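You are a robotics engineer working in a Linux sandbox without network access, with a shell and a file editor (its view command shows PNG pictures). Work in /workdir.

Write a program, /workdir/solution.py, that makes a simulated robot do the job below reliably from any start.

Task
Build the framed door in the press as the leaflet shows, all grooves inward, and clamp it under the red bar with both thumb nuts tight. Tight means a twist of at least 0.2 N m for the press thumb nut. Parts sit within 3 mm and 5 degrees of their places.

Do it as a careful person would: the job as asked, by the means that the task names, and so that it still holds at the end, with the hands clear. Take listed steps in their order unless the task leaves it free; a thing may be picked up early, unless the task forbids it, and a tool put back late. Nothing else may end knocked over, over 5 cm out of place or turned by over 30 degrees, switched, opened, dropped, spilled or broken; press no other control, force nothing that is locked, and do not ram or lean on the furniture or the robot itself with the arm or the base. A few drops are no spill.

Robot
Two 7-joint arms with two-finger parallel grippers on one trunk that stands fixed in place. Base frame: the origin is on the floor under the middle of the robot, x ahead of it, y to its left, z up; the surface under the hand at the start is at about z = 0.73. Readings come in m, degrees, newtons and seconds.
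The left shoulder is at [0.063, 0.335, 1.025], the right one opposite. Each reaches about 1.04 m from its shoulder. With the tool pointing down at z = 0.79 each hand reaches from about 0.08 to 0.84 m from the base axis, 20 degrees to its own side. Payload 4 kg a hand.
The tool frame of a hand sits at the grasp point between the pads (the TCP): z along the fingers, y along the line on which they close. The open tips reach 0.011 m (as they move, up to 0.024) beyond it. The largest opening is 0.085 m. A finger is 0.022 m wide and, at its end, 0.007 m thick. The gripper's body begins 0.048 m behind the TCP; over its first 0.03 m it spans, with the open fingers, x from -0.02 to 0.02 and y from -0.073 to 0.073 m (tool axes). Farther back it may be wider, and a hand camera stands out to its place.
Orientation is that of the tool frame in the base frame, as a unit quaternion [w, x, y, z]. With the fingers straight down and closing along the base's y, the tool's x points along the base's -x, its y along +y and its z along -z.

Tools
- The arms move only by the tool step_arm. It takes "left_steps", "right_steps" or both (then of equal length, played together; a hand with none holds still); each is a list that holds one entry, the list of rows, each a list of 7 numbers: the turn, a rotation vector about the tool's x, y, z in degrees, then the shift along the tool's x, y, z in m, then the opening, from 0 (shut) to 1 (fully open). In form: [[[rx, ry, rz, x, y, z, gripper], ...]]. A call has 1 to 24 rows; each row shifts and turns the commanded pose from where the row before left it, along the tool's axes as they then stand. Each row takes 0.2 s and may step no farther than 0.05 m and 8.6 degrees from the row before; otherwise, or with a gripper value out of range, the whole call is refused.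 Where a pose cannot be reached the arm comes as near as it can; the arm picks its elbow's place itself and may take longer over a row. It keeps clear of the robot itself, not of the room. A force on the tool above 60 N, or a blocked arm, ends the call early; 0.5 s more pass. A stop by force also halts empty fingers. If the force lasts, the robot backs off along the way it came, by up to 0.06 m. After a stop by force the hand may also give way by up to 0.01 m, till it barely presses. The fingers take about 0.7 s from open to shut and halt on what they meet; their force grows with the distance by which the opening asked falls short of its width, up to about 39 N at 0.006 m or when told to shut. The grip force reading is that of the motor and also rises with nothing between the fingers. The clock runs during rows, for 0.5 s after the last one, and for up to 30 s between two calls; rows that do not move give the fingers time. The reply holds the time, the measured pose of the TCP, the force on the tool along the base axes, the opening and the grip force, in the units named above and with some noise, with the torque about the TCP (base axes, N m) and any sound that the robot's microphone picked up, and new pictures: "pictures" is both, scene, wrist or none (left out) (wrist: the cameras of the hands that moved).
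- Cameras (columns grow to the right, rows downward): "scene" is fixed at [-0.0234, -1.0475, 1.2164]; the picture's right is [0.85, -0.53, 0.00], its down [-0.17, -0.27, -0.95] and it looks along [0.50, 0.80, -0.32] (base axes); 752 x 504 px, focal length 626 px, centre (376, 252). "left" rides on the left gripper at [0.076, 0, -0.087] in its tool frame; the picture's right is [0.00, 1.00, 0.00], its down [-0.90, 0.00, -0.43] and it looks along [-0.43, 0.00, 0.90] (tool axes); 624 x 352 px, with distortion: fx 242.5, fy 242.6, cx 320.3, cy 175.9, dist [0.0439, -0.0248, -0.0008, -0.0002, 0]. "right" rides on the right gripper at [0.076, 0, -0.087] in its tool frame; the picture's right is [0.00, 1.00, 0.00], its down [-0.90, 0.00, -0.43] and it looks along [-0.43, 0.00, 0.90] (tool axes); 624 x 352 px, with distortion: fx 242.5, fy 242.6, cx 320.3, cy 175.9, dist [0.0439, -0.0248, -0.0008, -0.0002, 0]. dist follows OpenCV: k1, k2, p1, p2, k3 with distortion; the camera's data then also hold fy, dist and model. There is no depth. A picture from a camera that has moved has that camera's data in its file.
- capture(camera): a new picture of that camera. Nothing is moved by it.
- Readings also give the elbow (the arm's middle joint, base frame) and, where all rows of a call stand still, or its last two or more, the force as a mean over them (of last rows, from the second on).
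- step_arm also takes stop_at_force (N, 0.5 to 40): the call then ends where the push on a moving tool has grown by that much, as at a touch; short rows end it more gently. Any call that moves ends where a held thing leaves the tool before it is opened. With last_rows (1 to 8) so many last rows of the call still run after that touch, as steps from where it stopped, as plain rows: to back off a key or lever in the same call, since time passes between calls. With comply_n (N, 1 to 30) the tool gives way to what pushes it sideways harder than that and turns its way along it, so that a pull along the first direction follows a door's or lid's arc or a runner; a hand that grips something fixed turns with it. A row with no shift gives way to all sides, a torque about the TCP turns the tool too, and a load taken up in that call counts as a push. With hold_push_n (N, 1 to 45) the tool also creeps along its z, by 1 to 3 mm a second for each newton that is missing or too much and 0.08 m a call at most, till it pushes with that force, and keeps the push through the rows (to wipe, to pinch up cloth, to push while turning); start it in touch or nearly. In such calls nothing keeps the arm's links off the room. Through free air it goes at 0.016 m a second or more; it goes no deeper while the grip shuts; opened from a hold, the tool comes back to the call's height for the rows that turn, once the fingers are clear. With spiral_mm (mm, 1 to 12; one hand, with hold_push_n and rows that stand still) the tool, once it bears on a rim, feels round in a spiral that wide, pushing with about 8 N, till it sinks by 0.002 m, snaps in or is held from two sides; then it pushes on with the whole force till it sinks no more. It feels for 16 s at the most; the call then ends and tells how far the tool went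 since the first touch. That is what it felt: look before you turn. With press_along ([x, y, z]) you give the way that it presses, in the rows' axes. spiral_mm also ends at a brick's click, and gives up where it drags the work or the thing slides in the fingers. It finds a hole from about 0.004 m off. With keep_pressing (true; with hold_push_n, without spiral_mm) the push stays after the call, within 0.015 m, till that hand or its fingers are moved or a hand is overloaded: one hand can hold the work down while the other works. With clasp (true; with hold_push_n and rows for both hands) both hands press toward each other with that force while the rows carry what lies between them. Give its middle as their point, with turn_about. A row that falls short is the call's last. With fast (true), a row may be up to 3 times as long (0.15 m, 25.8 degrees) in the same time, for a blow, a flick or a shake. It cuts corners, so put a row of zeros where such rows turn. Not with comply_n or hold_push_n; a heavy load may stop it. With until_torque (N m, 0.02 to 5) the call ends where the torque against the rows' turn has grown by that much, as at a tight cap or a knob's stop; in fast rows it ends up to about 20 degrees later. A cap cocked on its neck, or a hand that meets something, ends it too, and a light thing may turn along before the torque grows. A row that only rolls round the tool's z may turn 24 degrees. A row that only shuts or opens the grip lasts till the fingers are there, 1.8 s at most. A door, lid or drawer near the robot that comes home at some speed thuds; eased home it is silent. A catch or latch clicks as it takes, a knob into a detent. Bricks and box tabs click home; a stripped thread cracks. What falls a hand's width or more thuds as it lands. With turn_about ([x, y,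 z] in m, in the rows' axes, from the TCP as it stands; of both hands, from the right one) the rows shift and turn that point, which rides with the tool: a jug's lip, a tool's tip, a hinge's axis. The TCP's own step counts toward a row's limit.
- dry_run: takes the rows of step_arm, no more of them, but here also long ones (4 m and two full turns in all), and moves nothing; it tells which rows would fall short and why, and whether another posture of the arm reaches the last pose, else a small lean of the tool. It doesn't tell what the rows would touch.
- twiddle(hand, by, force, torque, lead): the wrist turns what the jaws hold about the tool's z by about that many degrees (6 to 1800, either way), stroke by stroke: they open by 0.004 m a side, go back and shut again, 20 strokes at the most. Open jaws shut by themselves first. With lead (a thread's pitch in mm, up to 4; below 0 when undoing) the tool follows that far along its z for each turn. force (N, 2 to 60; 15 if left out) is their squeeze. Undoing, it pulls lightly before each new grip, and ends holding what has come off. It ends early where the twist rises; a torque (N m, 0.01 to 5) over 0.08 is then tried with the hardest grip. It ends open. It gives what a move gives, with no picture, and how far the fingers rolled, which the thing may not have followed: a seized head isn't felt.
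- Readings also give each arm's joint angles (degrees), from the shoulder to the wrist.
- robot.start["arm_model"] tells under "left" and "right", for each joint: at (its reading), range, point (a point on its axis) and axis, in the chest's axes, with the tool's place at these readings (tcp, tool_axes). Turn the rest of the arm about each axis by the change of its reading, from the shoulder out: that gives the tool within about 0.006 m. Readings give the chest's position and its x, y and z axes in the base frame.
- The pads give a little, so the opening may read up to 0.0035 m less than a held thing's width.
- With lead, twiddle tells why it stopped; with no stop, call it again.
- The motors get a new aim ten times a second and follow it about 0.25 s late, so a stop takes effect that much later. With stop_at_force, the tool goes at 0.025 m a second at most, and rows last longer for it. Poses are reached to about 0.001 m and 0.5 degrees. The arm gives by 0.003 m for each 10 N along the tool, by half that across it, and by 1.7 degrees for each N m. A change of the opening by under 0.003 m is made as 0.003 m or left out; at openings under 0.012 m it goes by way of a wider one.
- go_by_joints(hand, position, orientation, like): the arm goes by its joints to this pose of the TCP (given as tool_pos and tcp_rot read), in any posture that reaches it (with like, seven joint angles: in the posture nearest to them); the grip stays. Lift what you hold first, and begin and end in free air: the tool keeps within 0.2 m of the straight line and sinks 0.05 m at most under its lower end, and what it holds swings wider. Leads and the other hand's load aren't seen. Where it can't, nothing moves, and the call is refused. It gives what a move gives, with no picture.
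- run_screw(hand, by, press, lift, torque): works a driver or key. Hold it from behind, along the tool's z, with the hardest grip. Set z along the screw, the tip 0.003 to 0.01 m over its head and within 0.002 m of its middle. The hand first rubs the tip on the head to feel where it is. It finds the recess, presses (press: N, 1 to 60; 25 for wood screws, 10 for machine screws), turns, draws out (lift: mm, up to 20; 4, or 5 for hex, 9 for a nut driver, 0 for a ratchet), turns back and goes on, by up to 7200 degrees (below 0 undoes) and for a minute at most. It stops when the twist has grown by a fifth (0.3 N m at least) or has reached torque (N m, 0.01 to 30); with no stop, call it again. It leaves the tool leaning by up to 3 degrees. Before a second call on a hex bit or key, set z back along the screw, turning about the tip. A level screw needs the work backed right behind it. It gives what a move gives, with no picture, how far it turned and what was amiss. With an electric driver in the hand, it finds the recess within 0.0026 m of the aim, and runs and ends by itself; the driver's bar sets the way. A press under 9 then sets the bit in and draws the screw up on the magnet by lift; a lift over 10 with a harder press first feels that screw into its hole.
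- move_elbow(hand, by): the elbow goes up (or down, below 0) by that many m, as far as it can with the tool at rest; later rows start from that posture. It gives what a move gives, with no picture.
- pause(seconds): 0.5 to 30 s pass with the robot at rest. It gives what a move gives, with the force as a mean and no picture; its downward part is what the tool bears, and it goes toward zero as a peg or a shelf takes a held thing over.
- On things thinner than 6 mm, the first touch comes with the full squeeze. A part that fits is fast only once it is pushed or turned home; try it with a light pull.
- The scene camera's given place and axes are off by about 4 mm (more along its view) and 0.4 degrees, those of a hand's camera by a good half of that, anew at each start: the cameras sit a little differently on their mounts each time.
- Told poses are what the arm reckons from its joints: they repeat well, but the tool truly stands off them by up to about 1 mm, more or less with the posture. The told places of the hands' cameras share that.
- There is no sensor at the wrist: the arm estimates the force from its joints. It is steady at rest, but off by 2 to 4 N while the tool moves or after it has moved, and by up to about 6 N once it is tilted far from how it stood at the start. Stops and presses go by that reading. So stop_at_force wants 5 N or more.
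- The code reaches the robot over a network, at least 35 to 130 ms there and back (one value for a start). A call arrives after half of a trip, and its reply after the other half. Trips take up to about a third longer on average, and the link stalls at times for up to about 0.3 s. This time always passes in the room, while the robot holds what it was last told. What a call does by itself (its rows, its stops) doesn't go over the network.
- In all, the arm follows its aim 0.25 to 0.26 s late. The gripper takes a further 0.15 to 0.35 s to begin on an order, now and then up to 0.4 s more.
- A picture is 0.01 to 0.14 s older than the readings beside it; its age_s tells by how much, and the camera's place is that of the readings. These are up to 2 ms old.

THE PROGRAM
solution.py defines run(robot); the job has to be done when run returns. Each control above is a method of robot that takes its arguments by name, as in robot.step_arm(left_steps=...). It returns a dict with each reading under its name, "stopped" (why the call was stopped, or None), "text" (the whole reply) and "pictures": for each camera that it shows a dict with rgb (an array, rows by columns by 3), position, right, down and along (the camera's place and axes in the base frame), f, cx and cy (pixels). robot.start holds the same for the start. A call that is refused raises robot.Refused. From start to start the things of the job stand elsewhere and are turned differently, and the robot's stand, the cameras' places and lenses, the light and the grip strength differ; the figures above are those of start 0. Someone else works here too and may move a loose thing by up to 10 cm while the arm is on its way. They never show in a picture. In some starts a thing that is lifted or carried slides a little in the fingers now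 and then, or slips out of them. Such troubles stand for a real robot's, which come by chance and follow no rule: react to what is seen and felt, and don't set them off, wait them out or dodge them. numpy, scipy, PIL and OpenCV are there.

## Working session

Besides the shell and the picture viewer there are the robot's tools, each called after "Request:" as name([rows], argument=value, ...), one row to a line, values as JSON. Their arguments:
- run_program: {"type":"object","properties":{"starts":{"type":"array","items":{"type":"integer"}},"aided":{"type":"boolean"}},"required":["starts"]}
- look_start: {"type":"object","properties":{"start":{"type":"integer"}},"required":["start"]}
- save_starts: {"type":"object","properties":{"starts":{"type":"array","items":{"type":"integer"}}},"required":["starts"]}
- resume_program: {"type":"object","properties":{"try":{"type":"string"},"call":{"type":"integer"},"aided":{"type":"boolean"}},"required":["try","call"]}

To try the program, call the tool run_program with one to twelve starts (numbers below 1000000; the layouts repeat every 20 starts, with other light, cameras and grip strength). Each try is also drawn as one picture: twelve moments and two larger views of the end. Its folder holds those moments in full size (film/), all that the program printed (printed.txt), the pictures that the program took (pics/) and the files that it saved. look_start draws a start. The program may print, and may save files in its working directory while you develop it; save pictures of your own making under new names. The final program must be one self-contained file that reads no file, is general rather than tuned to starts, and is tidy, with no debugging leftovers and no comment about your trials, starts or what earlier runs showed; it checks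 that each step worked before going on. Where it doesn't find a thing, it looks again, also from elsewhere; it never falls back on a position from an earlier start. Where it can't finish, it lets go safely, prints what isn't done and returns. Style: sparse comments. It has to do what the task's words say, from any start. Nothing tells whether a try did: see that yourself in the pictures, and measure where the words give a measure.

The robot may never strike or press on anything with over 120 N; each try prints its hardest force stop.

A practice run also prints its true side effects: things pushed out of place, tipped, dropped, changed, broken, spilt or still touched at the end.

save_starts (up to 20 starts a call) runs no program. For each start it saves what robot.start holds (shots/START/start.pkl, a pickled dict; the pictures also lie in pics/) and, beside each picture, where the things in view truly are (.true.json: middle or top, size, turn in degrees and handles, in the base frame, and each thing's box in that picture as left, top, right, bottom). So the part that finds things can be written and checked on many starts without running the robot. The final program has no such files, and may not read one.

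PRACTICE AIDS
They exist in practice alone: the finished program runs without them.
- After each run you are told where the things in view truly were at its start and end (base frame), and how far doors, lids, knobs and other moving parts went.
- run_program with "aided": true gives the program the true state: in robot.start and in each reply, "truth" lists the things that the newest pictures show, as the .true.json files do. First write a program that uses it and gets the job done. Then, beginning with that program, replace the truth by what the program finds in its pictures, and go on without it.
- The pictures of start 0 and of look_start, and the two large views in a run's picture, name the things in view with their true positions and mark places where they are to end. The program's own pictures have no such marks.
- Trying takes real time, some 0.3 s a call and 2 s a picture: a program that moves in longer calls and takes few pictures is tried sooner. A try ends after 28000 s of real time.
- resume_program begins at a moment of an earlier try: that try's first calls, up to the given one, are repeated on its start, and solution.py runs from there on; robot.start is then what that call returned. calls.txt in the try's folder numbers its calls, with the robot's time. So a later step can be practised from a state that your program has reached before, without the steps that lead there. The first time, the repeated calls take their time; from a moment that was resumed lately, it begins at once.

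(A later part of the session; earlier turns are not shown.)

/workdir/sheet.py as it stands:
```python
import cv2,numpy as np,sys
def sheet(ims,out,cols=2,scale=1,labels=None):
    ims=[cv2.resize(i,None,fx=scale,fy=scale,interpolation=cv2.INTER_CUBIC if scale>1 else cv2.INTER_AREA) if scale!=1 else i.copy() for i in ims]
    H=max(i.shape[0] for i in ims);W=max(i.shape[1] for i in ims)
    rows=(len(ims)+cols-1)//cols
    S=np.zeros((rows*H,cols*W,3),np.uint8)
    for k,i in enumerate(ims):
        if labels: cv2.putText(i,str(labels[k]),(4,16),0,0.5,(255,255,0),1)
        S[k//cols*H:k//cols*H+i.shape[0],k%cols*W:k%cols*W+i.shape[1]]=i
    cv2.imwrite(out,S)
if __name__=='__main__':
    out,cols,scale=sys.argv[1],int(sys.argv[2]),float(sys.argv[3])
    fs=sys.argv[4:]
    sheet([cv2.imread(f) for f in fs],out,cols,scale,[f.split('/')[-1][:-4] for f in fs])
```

```bash
cd /workdir && cat src/f_arm.py src/e_space.py
```

```text
# ---------------------------------------------------------------- an arm

FULL_GAP = 0.085


def nearest_on(poses, pose):
    """The point of a string of poses that lies nearest to pose."""
    way = [blend(a, b, s) for a, b in zip(poses, poses[1:]) for s in np.linspace(0, 1, 21)]
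    return min(way, key=lambda p: np.linalg.norm(untwist(inv(p) @ pose) * (1, 1, 1, 0.001, 0.001, 0.001)))


class Arm:
    """Moves one hand to absolute poses and keeps its latest readings."""

    def __init__(self, robot, name):
        self.robot, self.name = robot, name
        self.side = 1 if name == "left" else -1
        self.shoulder = np.add(robot.start["chest position"], robot.start["arm_model"][name]["point"][1])
        self.offset, self.camera_error = np.zeros(3), np.eye(4)
        self.opening, self.cast = FULL_GAP, (0.0, 0.0)
        self.load, self.shunned = None, []
        self.read(robot.start)
        self.aim, self.lens = self.tool, self.view

    def read(self, reply):
        w, x, y, z = reply[self.name + "_tcp_rot"]
        self.tool = frame(Rotation.from_quat([x, y, z, w]).as_matrix(), reply[self.name + "_tool_pos"] + self.offset)
        self.gap, self.force = reply[self.name + "_finger_gap"], np.array(reply[self.name + "_wrist_force"])
        self.joints, self.elbow = reply[self.name + "_joint angles"], np.array(reply[self.name + "_elbow"])
        self.reply = reply
        self.stopped = reply.get("stopped") or reply.get(self.name + " hand out of reach, approached as far as the arm can")
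        picture = reply.get("pictures", {}).get(self.name)
        self.view = None
        if picture is not None:
            self.view = View(self.name, picture, self.gap)
            self.tool = frame(self.view.told[:3, :3] @ MOUNT[:3, :3].T, self.tool[:3, 3])
            self.view.tool, self.view.cast = self.tool, self.cast
            self.view.pose = self.tool @ MOUNT @ self.camera_error
        self.stance = stance_of(self.tool, self.unwound_azimuth(stance_of(self.tool)) - self.side * self.joints[6])

    def call(self, control, **arguments):
        try:
            self.read(getattr(self.robot, control)(**arguments))
        except self.robot.Refused as refusal:
            raise Trouble("the robot refused: %s" % refusal) from None

    def unwound_azimuth(self, stance):
        """The azimuth at which the last joint stands at the middle of its travel."""
        wrist = pose_of(stance)[:3] @ (0, 0, -WRIST, 1)
        return np.degrees(np.arctan2(*(wrist - self.shoulder)[1::-1])) + 180 + self.side * 165

    def unwound(self, stance):
        """The same stance with the azimuth that lies within the last joint's travel."""
        middle = self.unwound_azimuth(stance)
        return np.r_[stance[:3], middle + wrap(stance[3] - middle), stance[4]]

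    def forearm(self, wrist):
        """The way from the raised elbow to the wrist."""
        length = np.linalg.norm(wrist - self.shoulder)
        along = (wrist - self.shoulder) / length
        sag = np.arccos(np.clip((length ** 2 + FOREARM ** 2 - UPPER_ARM ** 2) / (2 * length * FOREARM), -1, 1))
        return along * np.cos(sag) - unit(EZ - along * along[2]) * np.sin(sag)

    def ease(self, stance):
        """How far (about in m) a stance is from the arm's limits; below 0 it is out of reach."""
        pose = pose_of(stance)
        wrist = pose[:3, 3] - WRIST * pose[:3, 2]
        reach = wrist - self.shoulder
        length = np.linalg.norm(reach)
        bend = np.degrees(np.arccos(np.clip(self.forearm(wrist) @ pose[:3, 2], -1, 1)))
        wound = stance[3] - np.degrees(np.arctan2(reach[1], reach[0])) - 180 - self.side * 165
        return min(length - 0.27, 0.724 - length, (112 - bend) * 0.004, (181 - abs(wound)) * 0.002, reach[0] - 0.1)

    def over(self, stance, rise):
        """The stance raised by rise, and by a little more if the arm reaches that."""
        higher = raised(stance, rise + 0.013)
        return higher if self.ease(higher) > 0 else raised(stance, rise)

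    def body(self):
        """The hand and forearm as solids."""
        hand, forearm = Shape(), Shape()
        hand.boxes = [*hand_boxes(self.gap), np.array([(-0.042, -0.042, -WRIST - 0.05), (0.042, 0.042, -0.1)])]
        wrist = place(self.tool, -WRIST * EZ)
        along = unit(self.elbow - wrist)
        across = unit(np.cross(along, EY))
        forearm.solid((-0.045, -0.045, 0), (0.045, 0.045, FOREARM + 0.05))
        return [(hand, self.tool), (forearm, frame(np.c_[across, np.cross(along, across), along], wrist))]

    def steps(self, poses):
        rows, last = [], self.aim
        for pose in poses:
            d = untwist(inv(last) @ pose)
            rows.append([*map(float, d[3:]), *map(float, d[:3]), min(self.opening / FULL_GAP, 1.0)])
            last = pose
        return {self.name + "_steps": [rows]}

    def play(self, poses, look=False, touching=False, **options):
        """One row for each pose. Returns why it stopped or fell short, or None."""
        poses = list(poses) + [poses[-1]] * (2 if look else 0)
        while poses:
            part, poses = poses[:24], poses[24:]
            travel = np.linalg.norm(untwist(inv(self.aim) @ part[-1]) * (1, 1, 1, 0.004, 0.004, 0.004))
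            self.call("step_arm", **self.steps(part), **options, pictures="wrist" if look and not poses else "none")
            miss = untwist(inv(part[-1]) @ self.tool)
            if not self.stopped:
                self.aim = part[-1]
                if not touching and np.linalg.norm(miss[:3]) < 0.004 and np.linalg.norm(miss[3:]) < 1.5:
                    self.aim = blend(self.aim, self.tool, float(np.clip(0.15 + 3 * travel, 0, 0.6)))
            elif "row's line" in self.stopped:
                self.aim = nearest_on([self.aim, *part], self.tool)
            else:
                self.aim = self.tool
            if self.load and self.gap < self.load.width - 0.003:
                hand, self.load = self.load, None
                hand.thing.pose = hand.part()
                raise Trouble("the %s slipped out of the fingers" % hand.thing.name)
            if self.stopped:
                return self.stopped
        return None

    def towards(self, goal, step=0.02):
        d = untwist(inv(self.aim) @ goal)
        count = int(max(np.linalg.norm(d[:3]) / step, np.linalg.norm(d[3:]) / min(6.0, step * 600)) - 1e-6) + 1
        return [blend(self.aim, goal, (i + 1) / count) for i in range(count)]

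    def line(self, goal, step=0.02, **options):
        """Straight to a pose nearby."""
        return self.play(self.towards(goal, step), **options)

    def path(self, stances, step=0.036, degrees=7.5, pauses=1):
        last = stance_of(self.aim, self.stance[3])
        poses = self.towards(pose_of(last)) if abs(self.aim[2, 1]) > 0.03 else []
        for stance in stances:
            count = int(max(np.linalg.norm((stance - last)[:3]) / step, np.linalg.norm((stance - last)[3:]) / degrees)) + 1
            poses += [pose_of(last)] * pauses * bool(poses) + [pose_of(s) for s in np.linspace(last, stance, count + 1)[1:]]
            last = stance
        return poses

    def falls_short(self, stances):
        """The robot's own word on a string of stances: why it would fall short, or None."""
        try:
            return self.robot.dry_run(**self.steps(self.path(stances, 0.2, 35, 0)[:24])).get(self.name + " hand would fall short")
        except self.robot.Refused:
            return None

    def push(self, home, limit, beyond=0.0015):
        """Presses straight down, keeping side forces off, till the tool rests at height home or bears limit (N).

        Returns whether it met something firm.
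        """
        start, rest, base = self.tool[:3, 3], self.force * (1, 1, 0), self.aim
        inward = unit((self.shoulder - start) * (1, 1, 0))
        sunk, last = np.zeros(3), np.inf
        for _ in range(30):
            force, z = self.force - rest, self.tool[2, 3]
            if force[2] > limit - 2 or z < home - beyond or (z < home + 0.001 and last - z < 0.0005 and force[2] > 12):
                break
            down, last = np.clip((limit - force[2]) / 2500, 0.002, 0.006), z
            sunk += (0.6 * (start - self.tool[:3, 3]) + force / 4000) * (1, 1, 0) + down * (0.25 * inward - EZ)
            stopped = self.play([blend(self.aim, moved(base, sunk), 0.5), moved(base, sunk)], touching=True)
            trace(self, start, sunk, home)
            if stopped:
                break
        firm = self.force[2] > 12
        self.line(moved(base, EZ * (self.tool[2, 3] - base[2, 3])), 0.008, touching=True)
        return firm

    def wound(self, degrees):
        """Whether the wrist is turned over, or the upper arm rolled by more than so much from the posture with the elbow up."""
        return abs(self.joints[2]) > degrees or abs(self.joints[4]) > 130 or self.joints[5] < 0

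    def unwind(self, stance):
        """Goes by the joints to a stance high over the bench, in the usual posture."""
        pose = pose_of(stance)
        x, y, z, w = Rotation.from_matrix(pose[:3, :3]).as_quat()
        self.call("go_by_joints", hand=self.name, position=(pose[:3, 3] - self.offset).tolist(), orientation=[w, x, y, z],
                  like=[-28, 12, 0, 76, 0, 92, 127])
        self.aim = self.tool

    def set_gap(self, opening, **options):
        self.opening = opening
        return self.play([self.aim], **options)

    def look(self):
        self.play([self.aim], look=True, touching=True)
        return self.view

    def twiddle(self, degrees, torque, pitch):
        """Turns what stands between the fingers. Returns the twist (N m) that ended it, or 0."""
        self.load = None
        self.call("twiddle", hand=self.name, by=degrees, force=30, torque=torque, lead=pitch * 1000 * np.sign(degrees))
        self.aim, self.opening = self.tool, self.gap
        say('twiddle', self.reply.get("fingers rolled"), self.stopped, mm([self.tool[2, 3] - 0.969]))
        told = re.search(r"([\d.]+) N m", self.stopped or "")
        return torque if "torque asked for" in (self.stopped or "") else float(told.group(1)) if told else 0.0

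# ---------------------------------------------------------------- free space
# A stance is the tool's (x, y, z, azimuth, lean), as downward takes them.

WRIST, UPPER_ARM, FOREARM = 0.3095, 0.4208, 0.3143
SEEN_ROOM, MARGIN = 0.025, 0.021
STANCE_SCALE = np.array([1, 1, 1, 0.004, 0.005])


def pose_of(stance):
    return downward(stance[:3], stance[3], stance[4])


def stance_of(pose, near=0.0):
    azimuth = near + wrap(np.degrees(np.arctan2(pose[0, 1], -pose[1, 1])) - near)
    outward = turn(EZ, azimuth)[:3, 0]
    return np.r_[pose[:3, 3], azimuth, np.degrees(np.arctan2(-pose[:3, 2] @ outward, -pose[2, 2]))]


def raised(stance, by):
    return stance + np.array([0, 0, by, 0, 0])


def span(a, b):
    return np.linalg.norm((b - a) * STANCE_SCALE, axis=-1)


def between(a, b):
    return np.linspace(a, b, int(span(a, b) / 0.012) + 2)[1:]


def hand_boxes(gap):
    """Corners (lo, hi) of boxes that hold the hand, in the tool frame."""
    g, tip = gap / 2, tip_reach(gap)
    boxes = [((-0.02, -0.045, -0.1), (0.02, 0.045, -0.044)), ((-0.056, -0.018, -0.122), (-0.028, 0.018, -0.079)),
             ((0.058, -0.017, -0.118), (0.1, 0.017, -0.08)), ((0.03, -0.012, -0.127), (0.08, 0.012, -0.1)),
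             ((0.03, -0.048, -0.164), (0.081, 0.048, -0.133))]
    for x, y0, y1, z0, z1 in ((0.011, g, g + 0.008, tip - 0.04, tip), (0.011, g, g + 0.014, tip - 0.04, tip - 0.006),
                              (0.015, g, g + 0.035, -0.045, tip - 0.04), (0.02, g, max(0.068, g + 0.035), -0.096, -0.034)):
        boxes += [((-x, y0, z0), (x, y1, z1)), ((-x, -y1, z0), (x, -y0, z1))]
    return np.array(boxes)


def box_distance(points, boxes):
    """Distance from each point (3 by n) to the nearest of the boxes; below 0 where it is inside."""
    x, y, z = (np.maximum(boxes[:, :1, i] - points[i], points[i] - boxes[:, 1:, i]) for i in range(3))
    outside = np.sqrt(np.maximum(x, 0) ** 2 + np.maximum(y, 0) ** 2 + np.maximum(z, 0) ** 2)
    return (outside + np.minimum(np.maximum(np.maximum(x, y), z), 0)).min(0)


def rod_distance(points, a, b, radius):
    points, way = points - a[:, None], b - a
    off = points - way[:, None] * np.clip(way @ points / (way @ way), 0, 1)
    return np.sqrt(off[0] ** 2 + off[1] ** 2 + off[2] ** 2) - radius


def corners(boxes):
    return np.vstack([list(itertools.product(*box.T)) for box in boxes])


def skin(boxes, spacing):
    """Points over the faces of the boxes."""
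    points = []
    for lo, hi in boxes:
        grid = np.stack(np.meshgrid(*(np.linspace(a, b, int((b - a) / spacing) + 2) for a, b in zip(lo, hi))), -1)
        grid = grid.reshape(-1, 3)
        points.append(grid[(np.isclose(grid, lo) | np.isclose(grid, hi)).any(1)])
    return np.vstack(points)


class Space:
    """Where one arm may go, with its fingers at gap and a load (boxes in the tool frame) between them."""

    def __init__(self, arm, clouds, floor, wall, gap, load=()):
        self.arm, self.floor, self.wall = arm, floor, wall
        points = np.vstack([np.zeros((0, 3)), *clouds])
        order = np.argsort(points[:, 2])
        self.points = np.ascontiguousarray(points[order].T, np.float32)
        self.owners = np.r_[np.repeat(np.arange(len(clouds)), [len(c) for c in clouds])[order], len(clouds), len(clouds) + 1]
        self.boxes = np.array([*hand_boxes(gap), *load], np.float32)
        self.corners = corners(self.boxes)
        self.lo, self.hi = self.corners.min(0) - SEEN_ROOM, self.corners.max(0) + SEEN_ROOM

    def distances(self, pose):
        """How far the hand and forearm are from each point, then from the bench and the wall, up to SEEN_ROOM."""
        outer, back = place(pose, self.corners), inv(pose).astype(np.float32)
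        wrist = pose[:3, 3] - WRIST * pose[:3, 2]
        elbow = wrist - FOREARM * self.arm.forearm(wrist)
        lowest = outer[:, 2].min()
        low, high = np.searchsorted(self.points[2], np.float32([lowest - SEEN_ROOM, min(wrist[2], elbow[2]) - 0.075]))
        room = np.full(self.points.shape[1] + 2, SEEN_ROOM, np.float32)
        room[high:-2] = rod_distance(self.points[:, high:], wrist, elbow, 0.05)
        room[-2:] = lowest - self.floor, self.wall - max(outer[:, 0].max(), wrist[0] + 0.05)
        x, y, z = local = back[:3, :3] @ self.points[:, low:] + back[:3, 3:]
        near = np.flatnonzero((x > self.lo[0]) & (x < self.hi[0]) & (y > self.lo[1]) & (y < self.hi[1]) & (z < self.hi[2]))
        local = local[:, near]
        hand = np.minimum(box_distance(local, self.boxes), rod_distance(local, -0.125 * EZ, -WRIST * EZ, 0.04))
        room[low + near] = np.minimum(room[low + near], hand)
        return np.minimum(room, SEEN_ROOM)

    def clearance(self, pose):
        return float(self.distances(pose).min())

    def nearness(self, stance):
        """For each point, how near the hand is to the thing that it belongs to."""
        room = np.full(self.owners[-1] + 1, SEEN_ROOM, np.float32)
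        np.minimum.at(room, self.owners, self.distances(pose_of(stance)))
        return room[self.owners]

    def route(self, start, goal, cruise=0.0, front=0.0):
        """Stances from start to goal, if possible at height cruise, or None.

        Only what is near at an end may be near, and the tool stays beyond x = front.
        """
        front = min(front, start[0], goal[0]) - 0.005
        ends = [(end, self.nearness(end) - 0.002, min(self.arm.ease(end), 0) - 1e-6) for end in (start, goal)]

        def free(stance):
            need, slack = MARGIN, 0
            for end, room, ease in ends:
                away = span(stance, end)
                need = np.minimum(need, room + 0.2 * max(away - 0.03, 0))
                slack = min(slack, ease + 0.5 * max(away - 0.05, 0))
            return stance[0] > front and self.arm.ease(stance) >= slack and (self.distances(pose_of(stance)) >= need).all()

        def joined(a, b):
            stances = between(a, b)
            return all(free(s) for s in (*stances[4::6], *stances))

        def climb(rises):
            return sum(by + 3 * max(cruise - end[2] - by, 0) for end, by in zip((start, goal), rises))

        rng, cruise = np.random.default_rng(1), cruise * (np.linalg.norm((goal - start)[:2]) > 0.05)
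        for a, b in sorted(itertools.product((0, 0.04, 0.09, 0.15, 0.22), repeat=2), key=climb):
            chain = [start] + [raised(end, by) for end, by in ((start, a), (goal, b)) if by] + [goal]
            if all(map(joined, chain, chain[1:])):
                return chain[1:]
        chain = explore(start, goal, free, rng)
        for _ in range(150 if chain else 0):
            i, j = sorted(rng.choice(len(chain) - 1, 2))
            a, b = (chain[k] + rng.uniform() * (chain[k + 1] - chain[k]) for k in (i, j))
            shorter = chain[:i + 1] + [a, b] + chain[j + 1:]
            if effort(shorter) < effort(chain) and joined(a, b):
                chain = shorter
        return chain and chain[1:]


def effort(chain):
    return sum(span(a, b) + 0.01 for a, b in zip(chain, chain[1:]))


def explore(start, goal, free, rng):
    """Grows a tree of free stances from each end till they meet; returns the chain through both, or None."""
    trees = [[[start]], [[goal]]]

    def grow(tree, target, steps):
        branch = tree[np.argmin(span(np.array([b[-1] for b in tree]), target))]
        passed = list(itertools.takewhile(free, between(branch[-1], target)[:steps]))
        tree += [branch + [stance] for stance in passed[::-5][::-1]]
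        return bool(passed)

    for i in range(1500):
        here, there = trees[i % 2], trees[1 - i % 2]
        target = here[rng.integers(len(here))][-1] + rng.normal(size=5) * (0.12, 0.12, 0.1, 35, 15) + (0, 0, 0.04, 0, 0)
        target[4] = np.clip(target[4], -55, 55)
        if grow(here, target, 10) and grow(there, here[-1][-1], None) and span(here[-1][-1], there[-1][-1]) < 1e-9:
            return trees[0][-1] + trees[1][-1][-2::-1]
    return None
```

```bash
cd /workdir && cat t16.py t36.py fake.py par.sh nt.sh xlog.py; ls runs/024* | head -50
```

```text
exec(open('fake.py').read())
OK=Fit(np.zeros(18),np.zeros(18),[100],[100])
def refine(views,shape,pose,*a,**k): return pose,OK
Hand.measure=lambda s: 0
Bench.shifted=lambda s,v: None
def inspect(bench,arm,step,thing,goal):
    thing.pose=goal; FAR.append(np.linalg.norm(bench.other(arm).tool[:3,3]-goal[:3,3])); return np.zeros(2)
Arm.push=lambda *a,**k: None
W=[0]; FAR=[]; MV=[]
_hi=Hand.__init__
def hi(s,b,m): _hi(s,b,m); W[0]=m.width; MV.append(s)
Hand.__init__=hi
MINX=[9]
_play=Arm.play
def play(a,poses,*x,**k):
    if a.load: MINX[0]=min(MINX[0],*[(p@a.load.grip)[0,3]-min(a.load.origin[0,3],b.press.pose[0,3]-.17) for p in poses])
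    return _play(a,poses,*x,**k)
Arm.play=play
def hook(f):
    for h in HANDS:
        if f.r[h+'_finger_gap']==0: f.r[h+'_finger_gap']=W[0]
for L in (range(int(sys.argv[1]),20,2) if len(sys.argv)<3 else map(int,sys.argv[1:])):
    b=fakebench(L); b.robot.hook=hook; out=[]; t0=time.time()
    for a in b.arms: b.park(a)
    for st in STEPS:
        goal=b.press.pose@st.home; MV.clear(); MINX[0]=9
        try:
            fit_part(b,st,True); h=MV[-1]
            out.append(f"{st.name[:1]}{'D'*(len(MV)-1)}:{h.arm.name[0].upper()}{h.arm.stance[4]:.0f}"+('/NOWATCH' if FAR[-1]>.4 and st.name!='nut' else ''))
            if MINX[0]<-.015: out.append('OUT%.0f'%(MINX[0]*1e3))
            if st.name=='tenon':
                try: W[0]=0; pressing_pose(b,h.thing,place(goal,(0,0,.019)),.03)[0] or out.append("NOPRESS")
                except Trouble: out.append('NOPRESS')
        except Trouble as e:
            if len(sys.argv)>2: import traceback; traceback.print_exc()
            out.append(f'[{st.label}: {e}]'); t=b.loose(st.name)[0]; t.pose=goal; t.fixed=True
            b2=fakebench(L); b2.things=b.things; b2.press=b.press; b=b2; b.robot.hook=hook
    retighten(b,min((t for t in b.things if t.name == "nut"), key=lambda t: t.pose[1, 3])); clear_hands(b)
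    print(L,b.press.pose[:2,3].round(2),round(time.time()-t0),b.robot.rows,*out,flush=True)
exec(open('fake.py').read())
def surveybench(run,st,call):
    V,T=pickle.load(open(f'runs/{run:03d}_start{st}/survey_{call}.pkl','rb'))
    b=fakebench(st); b.things=[]
    for n,p,f in T: t=Thing(n,SH(n),p); t.fixed=f; b.things.append(t)
    b.press=b.things[0]; b.z=b.press.pose[2,3]-BASE_H
    for a in b.arms: b.park(a)
    return b,loadviews(V)
def show(b,th,n=6):
    print(th.name,th.pose[:3,3].round(3),th.pose[2,:3].round(2),'yaw y',round(np.degrees(np.arctan2(th.pose[1,1],th.pose[0,1]))))
    for m in itertools.islice(rightings(b,th,th.pose),n):
        h=Hand(b,m); print('  ',m.arm.name,h.stance_for(m.start).round(2),h.stance_for(m.goal).round(2),m.goal[2,:3].round(),round(m.cost,2),can_carry(b,m,HOLDS[th.name][2]))
if __name__=='__main__' and len(sys.argv)>3:
    b,V=surveybench(*map(int,sys.argv[1:4]))
    for th in b.things:
        if not th.fixed and not upright(th.pose): show(b,th)
exec(open('dev.py').read())
def note(*a,**k): pass
trace=looked=surveyed=checkpoint=say=note
LOG=[]
def mm(v): return v
class Fake:
    """perfect kinematics, no pictures"""
    class Refused(Exception): pass
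    def __init__(s,layout):
        s.start=dict(NoRobot(layout).start); s.start['pictures']={}; s.r=dict(s.start); s.T={}; s.n=0; s.rows=0; s.hook=None; s.az={}
        for h in HANDS:
            w,x,y,z=s.r[h+'_tcp_rot']; s.T[h]=frame(Rotation.from_quat([x,y,z,w]).as_matrix(),s.r[h+'_tool_pos'])
        s.arms={h:Arm(s,h) for h in HANDS}; s.az={h:s.arms[h].stance[3] for h in HANDS}
    def dry_run(s,**k): return {}
    def twiddle(s,**k): return dict(s.r,stopped='torque asked for')
    def step_arm(s,**k):
        s.n+=1
        for h in HANDS:
            for r in k.get(h+'_steps',[[]])[0]:
                assert np.linalg.norm(r[3:6])<=.05 and np.linalg.norm(r[:3])<=8.6,r
                s.T[h]=s.T[h]@twist([*r[3:6],*r[:3]]); s.r[h+'_finger_gap']=r[6]*.085; s.rows+=1; s.az[h]=stance_of(s.T[h],s.az[h])[3]
            T=s.T[h]; x,y,z,w=Rotation.from_matrix(T[:3,:3]).as_quat(); s.r[h+'_tcp_rot']=[w,x,y,z]; s.r[h+'_tool_pos']=T[:3,3].copy()
            a=s.arms[h]; wr=T[:3,3]-WRIST*T[:3,2]
            s.r[h+'_elbow']=wr-FOREARM*a.forearm(wr); s.r[h+'_joint angles']=[0]*6+[a.side*(a.unwound_azimuth(stance_of(T))-s.az[h])]
        if s.hook: s.hook(s)
        return dict(s.r,stopped=None)
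def fakebench(L):
    t=truebench(L); b=Bench(Fake(L)); [setattr(a,'lens',x.lens) for a,x in zip(b.arms,t.arms)]; b.things=t.things; b.press=t.press; return b
export OPENBLAS_NUM_THREADS=1
timeout ${T:-560} python $1 0 > o1.txt 2>&1 &
timeout ${T:-560} python $1 1 > o2.txt 2>&1
wait; cat o1.txt o2.txt
grep -v '^     \[\|^cp\|shut' runs/$(printf %03d $1)_start$2/notes.txt | cut -c1-${W:-150}
import pickle, time
OUT=open('notes.txt','w')
def say(*a): print(*a,file=OUT,flush=True)
SIGHTS=[]; LOG=[]
def pack(r):
    r=dict(r); r.pop('text',None) if 'truth' in r else None
    if 'pictures' in r: r['pictures']={k:{**p,'rgb':cv2.imencode('.png',np.asarray(p['rgb'],np.uint8))[1].tobytes()} for k,p in r['pictures'].items()}
    return r
class Logged:
    def __init__(s,robot): s.r=robot; s.start=robot.start; s.Refused=robot.Refused; LOG.append(('start',{},pack(robot.start)))
    def __getattr__(s,name):
        def call(**k):
            r=getattr(s.r,name)(**k); LOG.append((name,k,pack(r))); return r
        return call
def mm(v): return np.round(np.array(v)*((1e3,1e3,1e3,1,1,1)*4)[:len(v)],1).tolist()
def note(tag,h,views=(),fit=None,pose=None,goal=None,held=None):
    a=h.arm; s=f"{len(LOG)-1} {tag} {h.thing.name} {a.name[0]}"
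    if pose is not None: s+=f" d{mm(untwist(inv(h.thing.pose)@pose))}"
    if fit is not None: s+=" "+" ".join(f"{m}/{n}" for m,n in list(zip(fit.matched,fit.seen))[:2])+(f" v{mm(fit.values[:6])}" if pose is None else '')
    if goal is not None: s+=f" off{mm(untwist(inv(goal)@h.part()))}"
    if fit is None: s+=f" gap{a.gap*1e3:.1f} F{a.force.round(0).tolist()} {(a.stopped or '')[11:17]}"
    say(s.replace(', ',' ').replace('-0.0','0').replace('0.0','0'))
    for k,v in enumerate(views):
        SIGHTS.append(dict(tag=tag,call=len(LOG)-1,k=k,name=h.thing.name,grip=h.grip,pose=pose if held is None else held,
          index=h.bench.things.index(h.thing) if h.thing in h.bench.things else -1,screens=[(sh.boxes,p) for sh,p in v.screens],
          png=cv2.imencode('.png',v.rgb.astype(np.uint8))[1].tobytes(),clear=cv2.imencode('.png',v.clear)[1].tobytes(),
          view={k:x for k,x in v.__dict__.items() if k not in('rgb','tones','clear','screens')},things=[(t.name,t.pose,t.fixed) for t in h.bench.things]))
TRACE=True
def trace(a,start,sunk,home):
    if TRACE: say('    ',mm([*(a.tool[:2,3]-start[:2]),a.tool[2,3]-home]),mm(sunk),a.force.round().astype(int).tolist(),a.stopped or '')
_run=run
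def run(robot):
    try: _run(Logged(robot))
    except Exception:
        import traceback; say(''.join(l for l in traceback.format_exc().splitlines(1) if '^^' not in l and '~~' not in l)); print('FAILED')
    finally:
        pickle.dump(LOG,open('log.pkl','wb')); pickle.dump(SIGHTS,open('sights.pkl','wb'))
class Pk(pickle.Pickler):
    def persistent_id(s,o):
        if isinstance(o,Logged): return 'robot'
        if isinstance(o,View): return 'none'
        if isinstance(o,(type,Shape)):
            for k,v in globals().items():
                if v is o and not k.startswith('_'): return k
def checkpoint(tag,*objs):
    Pk(open(f'cp_{tag}.pkl','wb')).dump((len(LOG)-1+BASE[0],objs)); say('cp',tag,'call',len(LOG)-1+BASE[0])
BASE=[0]
def restore(robot,path):
    class U(pickle.Unpickler):
        def persistent_load(s,k): return robot if k=='robot' else None if k=='none' else globals()[k]
    BASE[0],objs=U(open(path,'rb')).load(); return objs
class _H: pass
def looked(tag,bench,arm,thing,views,fit,goal):
    h=_H(); h.arm=arm; h.thing=thing; h.bench=bench; h.grip=np.eye(4)
    fit.values[:6]=untwist(inv(goal)@fit.pose); note(tag,h,views,fit,held=fit.pose)
SURV=[0]
def surveyed(bench,views,missing):
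    say(len(LOG)-1,'survey missing',missing); SURV[0]+=1
    if missing or SURV[0]>1:
        pickle.dump(([(cv2.imencode('.png',v.rgb.astype(np.uint8))[1].tobytes(),cv2.imencode('.png',v.clear)[1].tobytes(),{k:x for k,x in v.__dict__.items() if k not in('rgb','tones','clear','screens')}) for v in views],
           [(t.name,t.pose,t.fixed) for t in bench.things]),open(f'survey_{len(LOG)-1}.pkl','wb'))
runs/024_start66:
calls.txt
cp_0.pkl
cp_1.pkl
cp_10.pkl
cp_11.pkl
cp_2.pkl
cp_3.pkl
cp_4.pkl
cp_5.pkl
cp_6.pkl
cp_7.pkl
cp_8.pkl
cp_9.pkl
film
film.png
log.pkl
notes.txt
pics
printed.txt
sights.pkl
solution.py
survey_382.pkl
survey_434.pkl
survey_484.pkl

runs/024_start67:
calls.txt
cp_0.pkl
cp_1.pkl
cp_10.pkl
cp_11.pkl
cp_2.pkl
cp_3.pkl
cp_4.pkl
cp_5.pkl
cp_6.pkl
cp_7.pkl
cp_8.pkl
cp_9.pkl
film
film.png
log.pkl
notes.txt
pics
printed.txt
sights.pkl
solution.py

runs/024_start68:
```

```bash
cd /workdir && W=170 bash nt.sh 24 70 | awk '/right nut|nut/{f=1} f' | head -120; cat runs/024_start70/printed.txt | tail -30
```

```text
   stray nut (array([0.412, 0.586, 0.916]), array([-0.71, -0.7 , -0.01]), np.float64(0.0), np.int64(-1), np.float32(1.0))
29 survey missing ['lower stile', 'nut']
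   stray nut (array([ 0.759, -0.108,  0.745]), array([-0.02, -0.  , -1.  ]), np.float64(0.67), np.int64(492), np.float32(1.0))
56 survey missing ['nut']
   stray nut (array([ 0.759, -0.108,  0.745]), array([ 0.  , -0.02, -1.  ]), np.float64(0.66), np.int64(860), np.float32(1.0))
83 survey missing ['nut']
== lower stile right [90.  3.]
88 hover lower stile r d[0.7 -0.2 0 0 0 -0.1] 181/181
98 measure lower stile r 67/68 274/311 v[-1.2 0.1 0.8 0 -0.1 0.1]
101 lower lower stile r off[0.2 -0.3 17.2 0 0 0] gap18.0 F[-1.0 0 -1.0] 
103 measure lower stile r 68/68 268/283 v[-0.3 0 -0.2 0 0 0]
107 checked lower stile r 185/185 294/303 v[-0.3 -0.2 0.4 -0.1 0 -0.1]
== lower right tenon left [450.  27.]
113 hover tenon l d[-1.0 -0.3 0 0 0 0.2] 70/105
   wide [0.0, 0.0, 1.4, 0.0, 0.0, 0.0] 0.73 0.73 0.258 0.258
123 measure tenon l 31/44 46/62 v[0.3 0 0.8 0 0.7 0]
126 lower tenon l off[-0.5 -0.5 11.3 -0.1 0.6 0] gap8.1 F[-1.0 -1.0 1.0] row 8 
133 seat tenon l off[0 0 9.1 0 0 0] gap8.1 F[-1.0 -2.0 1.0] 
   wide [0.0, 0.0, 0.7, 0.0, 0.0, 0.0] 0.78 0.78 0.288 0.288
137 checked tenon l 80/107 80/98 v[-0.3 0.5 9.7 -0.7 0.8 -2.9]
pressed left True [9.7, 0.5]
== lower left tenon left [270.  11.]
155 hover tenon l d[-0.2 -0.7 0 0 0 0.2] 76/105
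   wide [0.0, 0.0, 4.2, 0.0, 2.6, 0.0] 0.79 0.79 0.32 0.321
165 measure tenon l 36/44 60/77 v[0.9 0 3.2 0 -0.1 0]
168 lower tenon l off[0.3 -0.1 13.8 0 0.1 -0.1] gap8.1 F[0 0 -2.0] row 7 
173 seat tenon l off[0.6 0.2 12.4 0.1 -0.1 0.1] gap8.1 F[-1.0 0 -2.0] 
   wide [0.0, 0.0, 0.2, 0.0, 0.0, 0.0] 0.86 0.86 0.287 0.287
177 checked tenon l 93/111 88/100 v[0.4 0.1 12.3 0.7 0.3 0.1]
pressed left True [12.3, 0.8]
== right rail left [450.  31.]
196 hover rail l d[0.1 -0.3 -0.2 0 0 -0.7] 199/209
207 measure rail l 151/155 88/91 v[0.2 -0.2 0.4 -0.3 -0.1 0.3]
210 lower rail l off[-0.4 0 0.6 0.1 0 -0.1] gap18.0 F[-1.0 -2.0 4.0] 
214 checked rail l 204/209 135/174 v[-0.3 0.1 0.4 0.1 0.1 -0.1]
== left rail left [270.  11.]
219 hover rail l d[-0.2 0 -0.4 0 0 0.3] 199/209
229 measure rail l 149/154 154/184 v[0.5 -0.1 -0.3 0 0.1 -0.1]
232 lower rail l off[0 -0.1 0.3 0.2 -0.1 0.1] gap18.0 F[0 0 2.0] 
236 checked rail l 204/209 210/252 v[0.4 0.1 0.3 -0.1 0.1 0.4]
== panel right [-90.   7.]
242 hover panel r d[1.3 -0.4 0.1 0 0 -0.1] 64/66
   wide [1.4, 0.0, 0.0, 0.0, 0.0, 0.0] 0.77 0.75 0.374 0.373
252 measure panel r 27/30 106/142 v[1.2 0.1 -0.4 0.1 0 0.1]
255 sweep panel r off[0.4 -5.2 110 7.0 -0.1 -0.2] gap5.9 F[-1.0 -2.0 -1.0] 
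256 sweep panel r off[0.5 -5.5 107.3 6.9 -0.1 -0.2] gap5.9 F[-1.0 0 4.0] 
257 sweep panel r off[0.5 -8.4 107.2 7.1 0 -0.1] gap5.9 F[-2.0 0 4.0] 
258 sweep panel r off[0.8 0.8 108.0 0 -0.2 -0.2] gap5.9 F[1.0 -1.0 10] 
   wide [0.0, 0.0, 0.0, 0.0, 0.6, 0.0] 0.74 0.74 0.372 0.372
260 measure panel r 28/30 107/152 v[0.5 -0.1 -0.5 0 0.1 0.1]
   wide [0.0, 0.0, 0.0, 0.0, 0.0, 0.0] 0.82 0.82 0.351 0.351
263 measure panel r 27/28 118/148 v[-0.1 0 -0.5 0 -0.1 0]
266 sweep panel r off[-0.1 6.0 111.0 -7.0 -0.1 0] gap5.9 F[0 0 -2.0] 
267 sweep panel r off[0 5.6 104.8 -7.0 -0.1 -0.1] gap5.9 F[0 0 0] 
268 sweep panel r off[0.3 10 105.0 -7.0 -0.1 -0.1] gap5.9 F[0 0 -1.0] 
269 sweep panel r off[0 -0.4 100.7 0.1 -0.2 0] gap5.9 F[0 0 -1.0] 
   wide [0.0, 0.0, 1.4, 0.0, 0.0, 0.0] 0.79 0.79 0.352 0.352
271 measure panel r 31/32 113/150 v[0.1 0.1 1.2 0 0.1 0]
273 lower panel r off[-1.2 -0.5 -0.3 0 -0.1 0.1] gap5.9 F[-1.0 0 4.0] 
   wide [1.4, 0.0, 0.0, 0.0, 0.6, 0.0] 0.82 0.79 0.279 0.279
277 checked panel r 60/66 58/78 v[-1.1 0.2 -0.6 -0.7 -0.3 -0.3]
== upper right tenon left [450.  35.]
283 hover tenon l d[-0.5 -0.7 -0.1 0 0 0.3] 69/105
   wide [0.0, 0.0, 1.4, 0.0, 0.0, 0.0] 0.87 0.87 0.29 0.29
294 measure tenon l 31/44 62/63 v[0 -0.2 1.0 0 0.7 0]
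297 lower tenon l off[-0.5 -0.3 11.6 -0.1 0.4 0.1] gap8.1 F[-2.0 -2.0 2.0] row 8 
303 seat tenon l off[-0.3 0.2 10 -0.5 0.1 0] gap8.1 F[-2.0 -1.0 1.0] 
   wide [0.0, 0.0, 1.2, 0.0, 0.0, 0.0] 0.85 0.85 0.29 0.29
307 checked tenon l 89/109 87/99 v[-0.2 -0.3 10.8 0.4 0.7 -0.2]
pressed right True [10.8, -0.8]
== upper left tenon left [270.   3.]
327 hover tenon l d[-0.7 -0.5 0 0 0 -1.4] 72/105
   wide [0.0, 0.0, 1.4, 0.0, 0.0, 0.0] 0.83 0.83 0.241 0.241
338 measure tenon l 25/29 61/75 v[-0.6 -0.1 0.9 0 0.9 0]
341 lower tenon l off[0.3 0.8 5.0 0.4 -0.3 0.2] gap8.1 F[-1.0 0 9.0] 
   wide [0.0, 0.0, -0.8, 0.0, 2.6, 0.0] 0.84 0.75 0.251 0.234
345 checked tenon l 91/101 71/91 v[0.5 0 2.9 -1.1 0.5 0]
pressed left True [2.9, -0.1]
== upper stile right [90.  3.]
   unwind left [-67.  17. -54.  75.  14.  95. 106.] [-26.  10.   4.  76.  -1.  93. 120.] None
361 hover upper stile r d[-0.5 -0.2 -0.1 0 0 -0.1] 79/79
371 measure upper stile r 27/27 163/170 v[0.6 0.2 0.6 0 0 0.1]
374 lower upper stile r off[0.3 0.4 11.3 -0.1 0.5 -0.2] gap18.0 F[0 1.0 4.0] 
376 measure upper stile r 24/24 159/168 v[0.1 -0.1 0 -0.1 -2.7 0]
379 measure upper stile r 24/24 151/171 v[0.5 0 0 -0.1 0 0]
382 lower upper stile r off[0.3 0.2 11.7 0 0.5 -0.1] gap18.0 F[-1.0 1.0 2.0] 
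384 measure upper stile r 26/26 154/168 v[0.1 0 0 -0.1 -2.6 0]
387 measure upper stile r 24/24 158/170 v[0.4 0 -0.3 -0.1 0 0]
390 lower upper stile r off[0.6 -0.5 11.9 -0.1 0.4 -0.1] gap18.0 F[-1.0 1.0 3.0] 
392 measure upper stile r 23/24 165/168 v[-0.2 0.1 0.2 -0.1 -2.8 0]
395 measure upper stile r 24/24 155/171 v[0.6 0 -0.1 -0.1 0 0]
398 lower upper stile r off[-0.3 -1.1 10.5 -0.2 -0.2 0.1] gap18.0 F[-1.0 -1.0 -2.0] 
400 measure upper stile r 19/22 162/168 v[-0.4 0.1 0.4 0 -1.8 0]
401 lower upper stile r off[-0.3 -1.3 -0.3 -0.2 0 0.2] gap18.0 F[-1.0 -2.0 4.0] 
405 checked upper stile r 61/62 180/183 v[-0.7 -1.3 0 -0.7 0 0.1]
== red bar right [-90.   3.]
410 hover bar r d[0 -0.2 -0.1 0 0 0] 63/64
   wide [-2.8, 0.0, 0.0, 0.0, 0.4, 0.0] 0.81 0.81 0.36 0.36
421 measure bar r 30/30 197/249 v[-1.5 0.1 0.3 0.1 0.1 -0.1]
424 lower bar r off[0.5 0.6 29.6 -0.1 0 -0.1] gap30.1 F[-1.0 0 -1.0] 
   wide [0.0, 0.0, 0.0, 0.0, 0.0, 0.0] 0.83 0.83 0.341 0.341
426 measure bar r 30/30 194/241 v[-0.4 0 0 0.1 0 0]
427 lower bar r off[0.6 0.3 0 0.1 0 -0.1] gap30.1 F[-3.0 -2.0 4.0] 
431 checked bar r 62/64 210/241 v[0.5 0.2 0.6 0.6 0.1 -0.1]
== aside right nut right [ 7.6e-01 -1.1e-01  7.6e-01 -1.2e+02  1.5e+01] [  0.48  -0.     0.76 120.    15.  ] [0. 0. 1.] 2.62
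436 hover nut r d[-0.4 -0.8 0 0 0 0] 88/95
TROUBLE 442 the nut slipped out of the fingers
   unwind right [-62.  15. -44.  75.  10.  95. 109.] [-26.  10.   4.  76.  -0.  94. 120.] None
   stray nut None
472 survey missing ['nut']
   stray nut None
499 survey missing ['nut']
   stray nut None
526 survey missing ['nut']
TROUBLE 526 no hand can bring the right nut
   stray nut None
554 survey missing ['nut']
   stray nut None
581 survey missing ['nut']
   stray nut None
the nut slipped out of the fingers
no hand can bring the right nut
no hand can bring the right nut
no hand can bring the left nut
no hand can bring the left nut
no hand can bring the left nut
no hand can bring the left nut
no hand can bring the left nut
no hand can bring the left nut
Giving up: it was tried 6 times.
Not done: left nut, last tightening.
```

```bash
cd /workdir && W=170 bash nt.sh 24 71 | awk '/right nut|nut/{f=1} f' | head -60; cat dev.py | head -80
```

```text
== right nut right [-110.   -0.]
353 hover nut r d[0.5 0 0 0 0 0] 89/89
364 measure nut r 48/54 17/19 v[0.1 0 -0.3 0 -0.5 0]
367 lower nut r off[0.9 -0.8 8.0 0.1 -0.2 -0.1] gap25.2 F[0 2.0 1.0] row 7 
369 measure nut r 46/54 18/18 v[0.1 0.1 0 0 -1.0 0]
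twiddle 780.0 None [23.3]
twiddle 730.0 None [20.6]
twiddle 711.0 None [20.1]
twiddle 601.0 None [21.4]
twiddle 293.0 None [22.4]
twiddle 477.0 None [21.8]
twiddle 661.0 None [21.7]
twiddle 362.0 the twist at the wrist rose to the torque asked for [21.5]
391 checked nut r 82/87 97/109 v[0.2 -0.6 0.2 -0.2 -0.4 0]
TROUBLE 391 no hand can bring the left nut
421 survey missing []
TROUBLE 421 no hand can bring the left nut
449 survey missing []
TROUBLE 449 no hand can bring the left nut
477 survey missing []
TROUBLE 477 no hand can bring the left nut
505 survey missing []
TROUBLE 505 no hand can bring the left nut
533 survey missing []
TROUBLE 533 no hand can bring the left nut
import glob,pickle,sys,os,json,time
for _f in sorted(glob.glob('/workdir/src/*.py')): exec(compile(open(_f).read(),_f,'exec'))
from sheet import sheet
np.set_printoptions(precision=4,suppress=True,linewidth=170)
def logviews(run):
    out=[]
    for h,c,l in pickle.load(open(glob.glob(f'runs/{run:03d}_*')[0]+'/log.pkl','rb')):
        v=View(h,c['pictures'][h],l.get(h+'_finger_gap')); v.reading=l; out.append(v)
    return out
def draw(view,things,k=2,box=None,camera=None,others=(),mask=True):
    im=np.clip(view.rgb,0,255).astype(np.uint8)[...,::-1].copy()
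    if mask:
        e=cv2.morphologyEx(view.clear,cv2.MORPH_GRADIENT,np.ones((2,2),np.uint8))>0; im[e]=(255,0,255)
    im=cv2.resize(im,None,fx=k,fy=k,interpolation=cv2.INTER_CUBIC); allp=[]
    for s,p in things:
        i,px,n,w=visible(view,view.pose if camera is None else camera,s,p,[t for t in list(things)+list(others) if t[1] is not p])
        o,st=edge_offsets(view,px,n,1.5); allp+=list(px)
        for q,oo,ss in zip(px,o,st):
            cv2.circle(im,tuple(np.round(((q+.5)*k-.5)*16).astype(int)),10,(0,255,0) if abs(oo)<.8 and ss>4 else (0,0,255),-1,cv2.LINE_AA,4)
    if box=='auto' and allp:
        a=np.array(allp); box=[*(np.maximum(a.min(0)-10,0)).astype(int),*(a.max(0)+10).astype(int)]
    if box is not None and box!='auto': im=im[box[1]*k:box[3]*k,box[0]*k:box[2]*k]
    return im
def tourviews(path):
    out=[]
    for name,rgb,d in pickle.load(open(path,'rb')):
        v=View.__new__(View); v.__dict__.update(d); v.rgb=rgb.astype(np.float32); v.tones={}; v.screens=[]; out.append(v)
    return out
def truth(layout):
    out={}
    for f in glob.glob(f'shots/{layout%20}/pics/*.true.json')+glob.glob(f'shots/{layout%20}/*.true.json'):
        j=json.load(open(f))
        for t in (j if isinstance(j,list) else j.get('things',j.get('truth'))): out[t['name']]=t
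    return out
def runs(n): return sorted(glob.glob(f'runs/{n:03d}_*'))
class FakeArm:
    def __init__(s,name): s.name=name; s.offset=np.zeros(3); s.camera_error=np.eye(4)
def calviews(d):
    vs=tourviews(d+'/views.pkl'); p,cams=pickle.load(open(d+'/cal.pkl','rb'))
    for v,c in zip(vs,cams): v.pose=c
    return vs,p
def truths(d,name):
    tr=pickle.load(open(d+'/truth.pkl','rb'))
    return [t for t in tr if t['name']==name and abs(t['centre'][1])<.7 or t['name']==name=='press thumb nut']
class NoRobot:
    Refused=Exception
    def __init__(s,layout): s.start=pickle.load(open(f'/workdir/shots/{layout%20}/start.pkl','rb'))
def truebench(layout):
    b=Bench(NoRobot(layout)); pp=pickle.load(open('/workdir/press.pkl','rb'))[layout%20]
    b.press=Thing('press',PRESS,level(*pp[:2,3],.748,90)); b.things=[b.press]; seen={}
    for f in glob.glob(f'/workdir/shots/{layout%20}/pics/*.true.json'):
        j=json.load(open(f))
        for t in (j if isinstance(j,list) else j.get('things',j.get('truth'))): seen[t['name'],tuple(t['centre'])]=t
    for d in glob.glob('/workdir/runs/006_start*'):
        if int(d.split('start')[1])%20==layout%20:
            for t in pickle.load(open(d+'/truth.pkl','rb')): seen[t['name'],tuple(t['centre'])]=t
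    N={'door stile':'lower stile','door rail':'rail','clamp bar':'bar','press thumb nut':'nut','centre panel':'panel','rail holder':'holder','loose tenon':'tenon','leaflet':'leaflet'}
    for t in seen.values():
        n=N.get(t['name'])
        if not n or t['centre'][1]>pp[1,3]+.62: continue
        if n=='lower stile' and t['tilt']>90: n='upper stile'
        p=level(*t['centre'],t['yaw'])
        if n=='leaflet': p=p@shift(0,-.068,-.145)
        if any(q.name==n and np.linalg.norm(q.pose[:3,3]-p[:3,3])<.01 for q in b.things): continue
        b.things.append(Thing(n,KIT[n][0],p))
        if n=='panel': b.things.append(Thing('stand',STAND,level(*p[:2,3],.742,t['yaw'])))
    if not b.loose('leaflet'): b.things.append(Thing('leaflet',LEAFLET,level(pp[0,3]+.07,pp[1,3]+.39,.73,-90)))
    if not b.loose('holder'):
        T=b.loose('tenon'); c=np.mean([t.pose[:3,3] for t in T],0); b.things.append(Thing('holder',HOLDER,level(*c[:2],.739,-90+wrap(yaw_of(T[0].pose)+90,180))@shift(0,.024,0)))
    return b

class End(Exception): pass
class Replay:
    """gives back the recorded replies, whatever is asked"""
    Refused=type('Refused',(Exception,),{})
    def __init__(s,d,stop=1e9):
        s.log=pickle.load(open(d+'/log.pkl','rb')); s.i=0; s.stop=stop; s.d=d; s.start=s.load(s.log[0][2])
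    def load(s,r):
        for p in r.get('pictures',{}).values():
            if isinstance(p.get('rgb'),bytes): p['rgb']=cv2.imdecode(np.frombuffer(p['rgb'],np.uint8),1)
```

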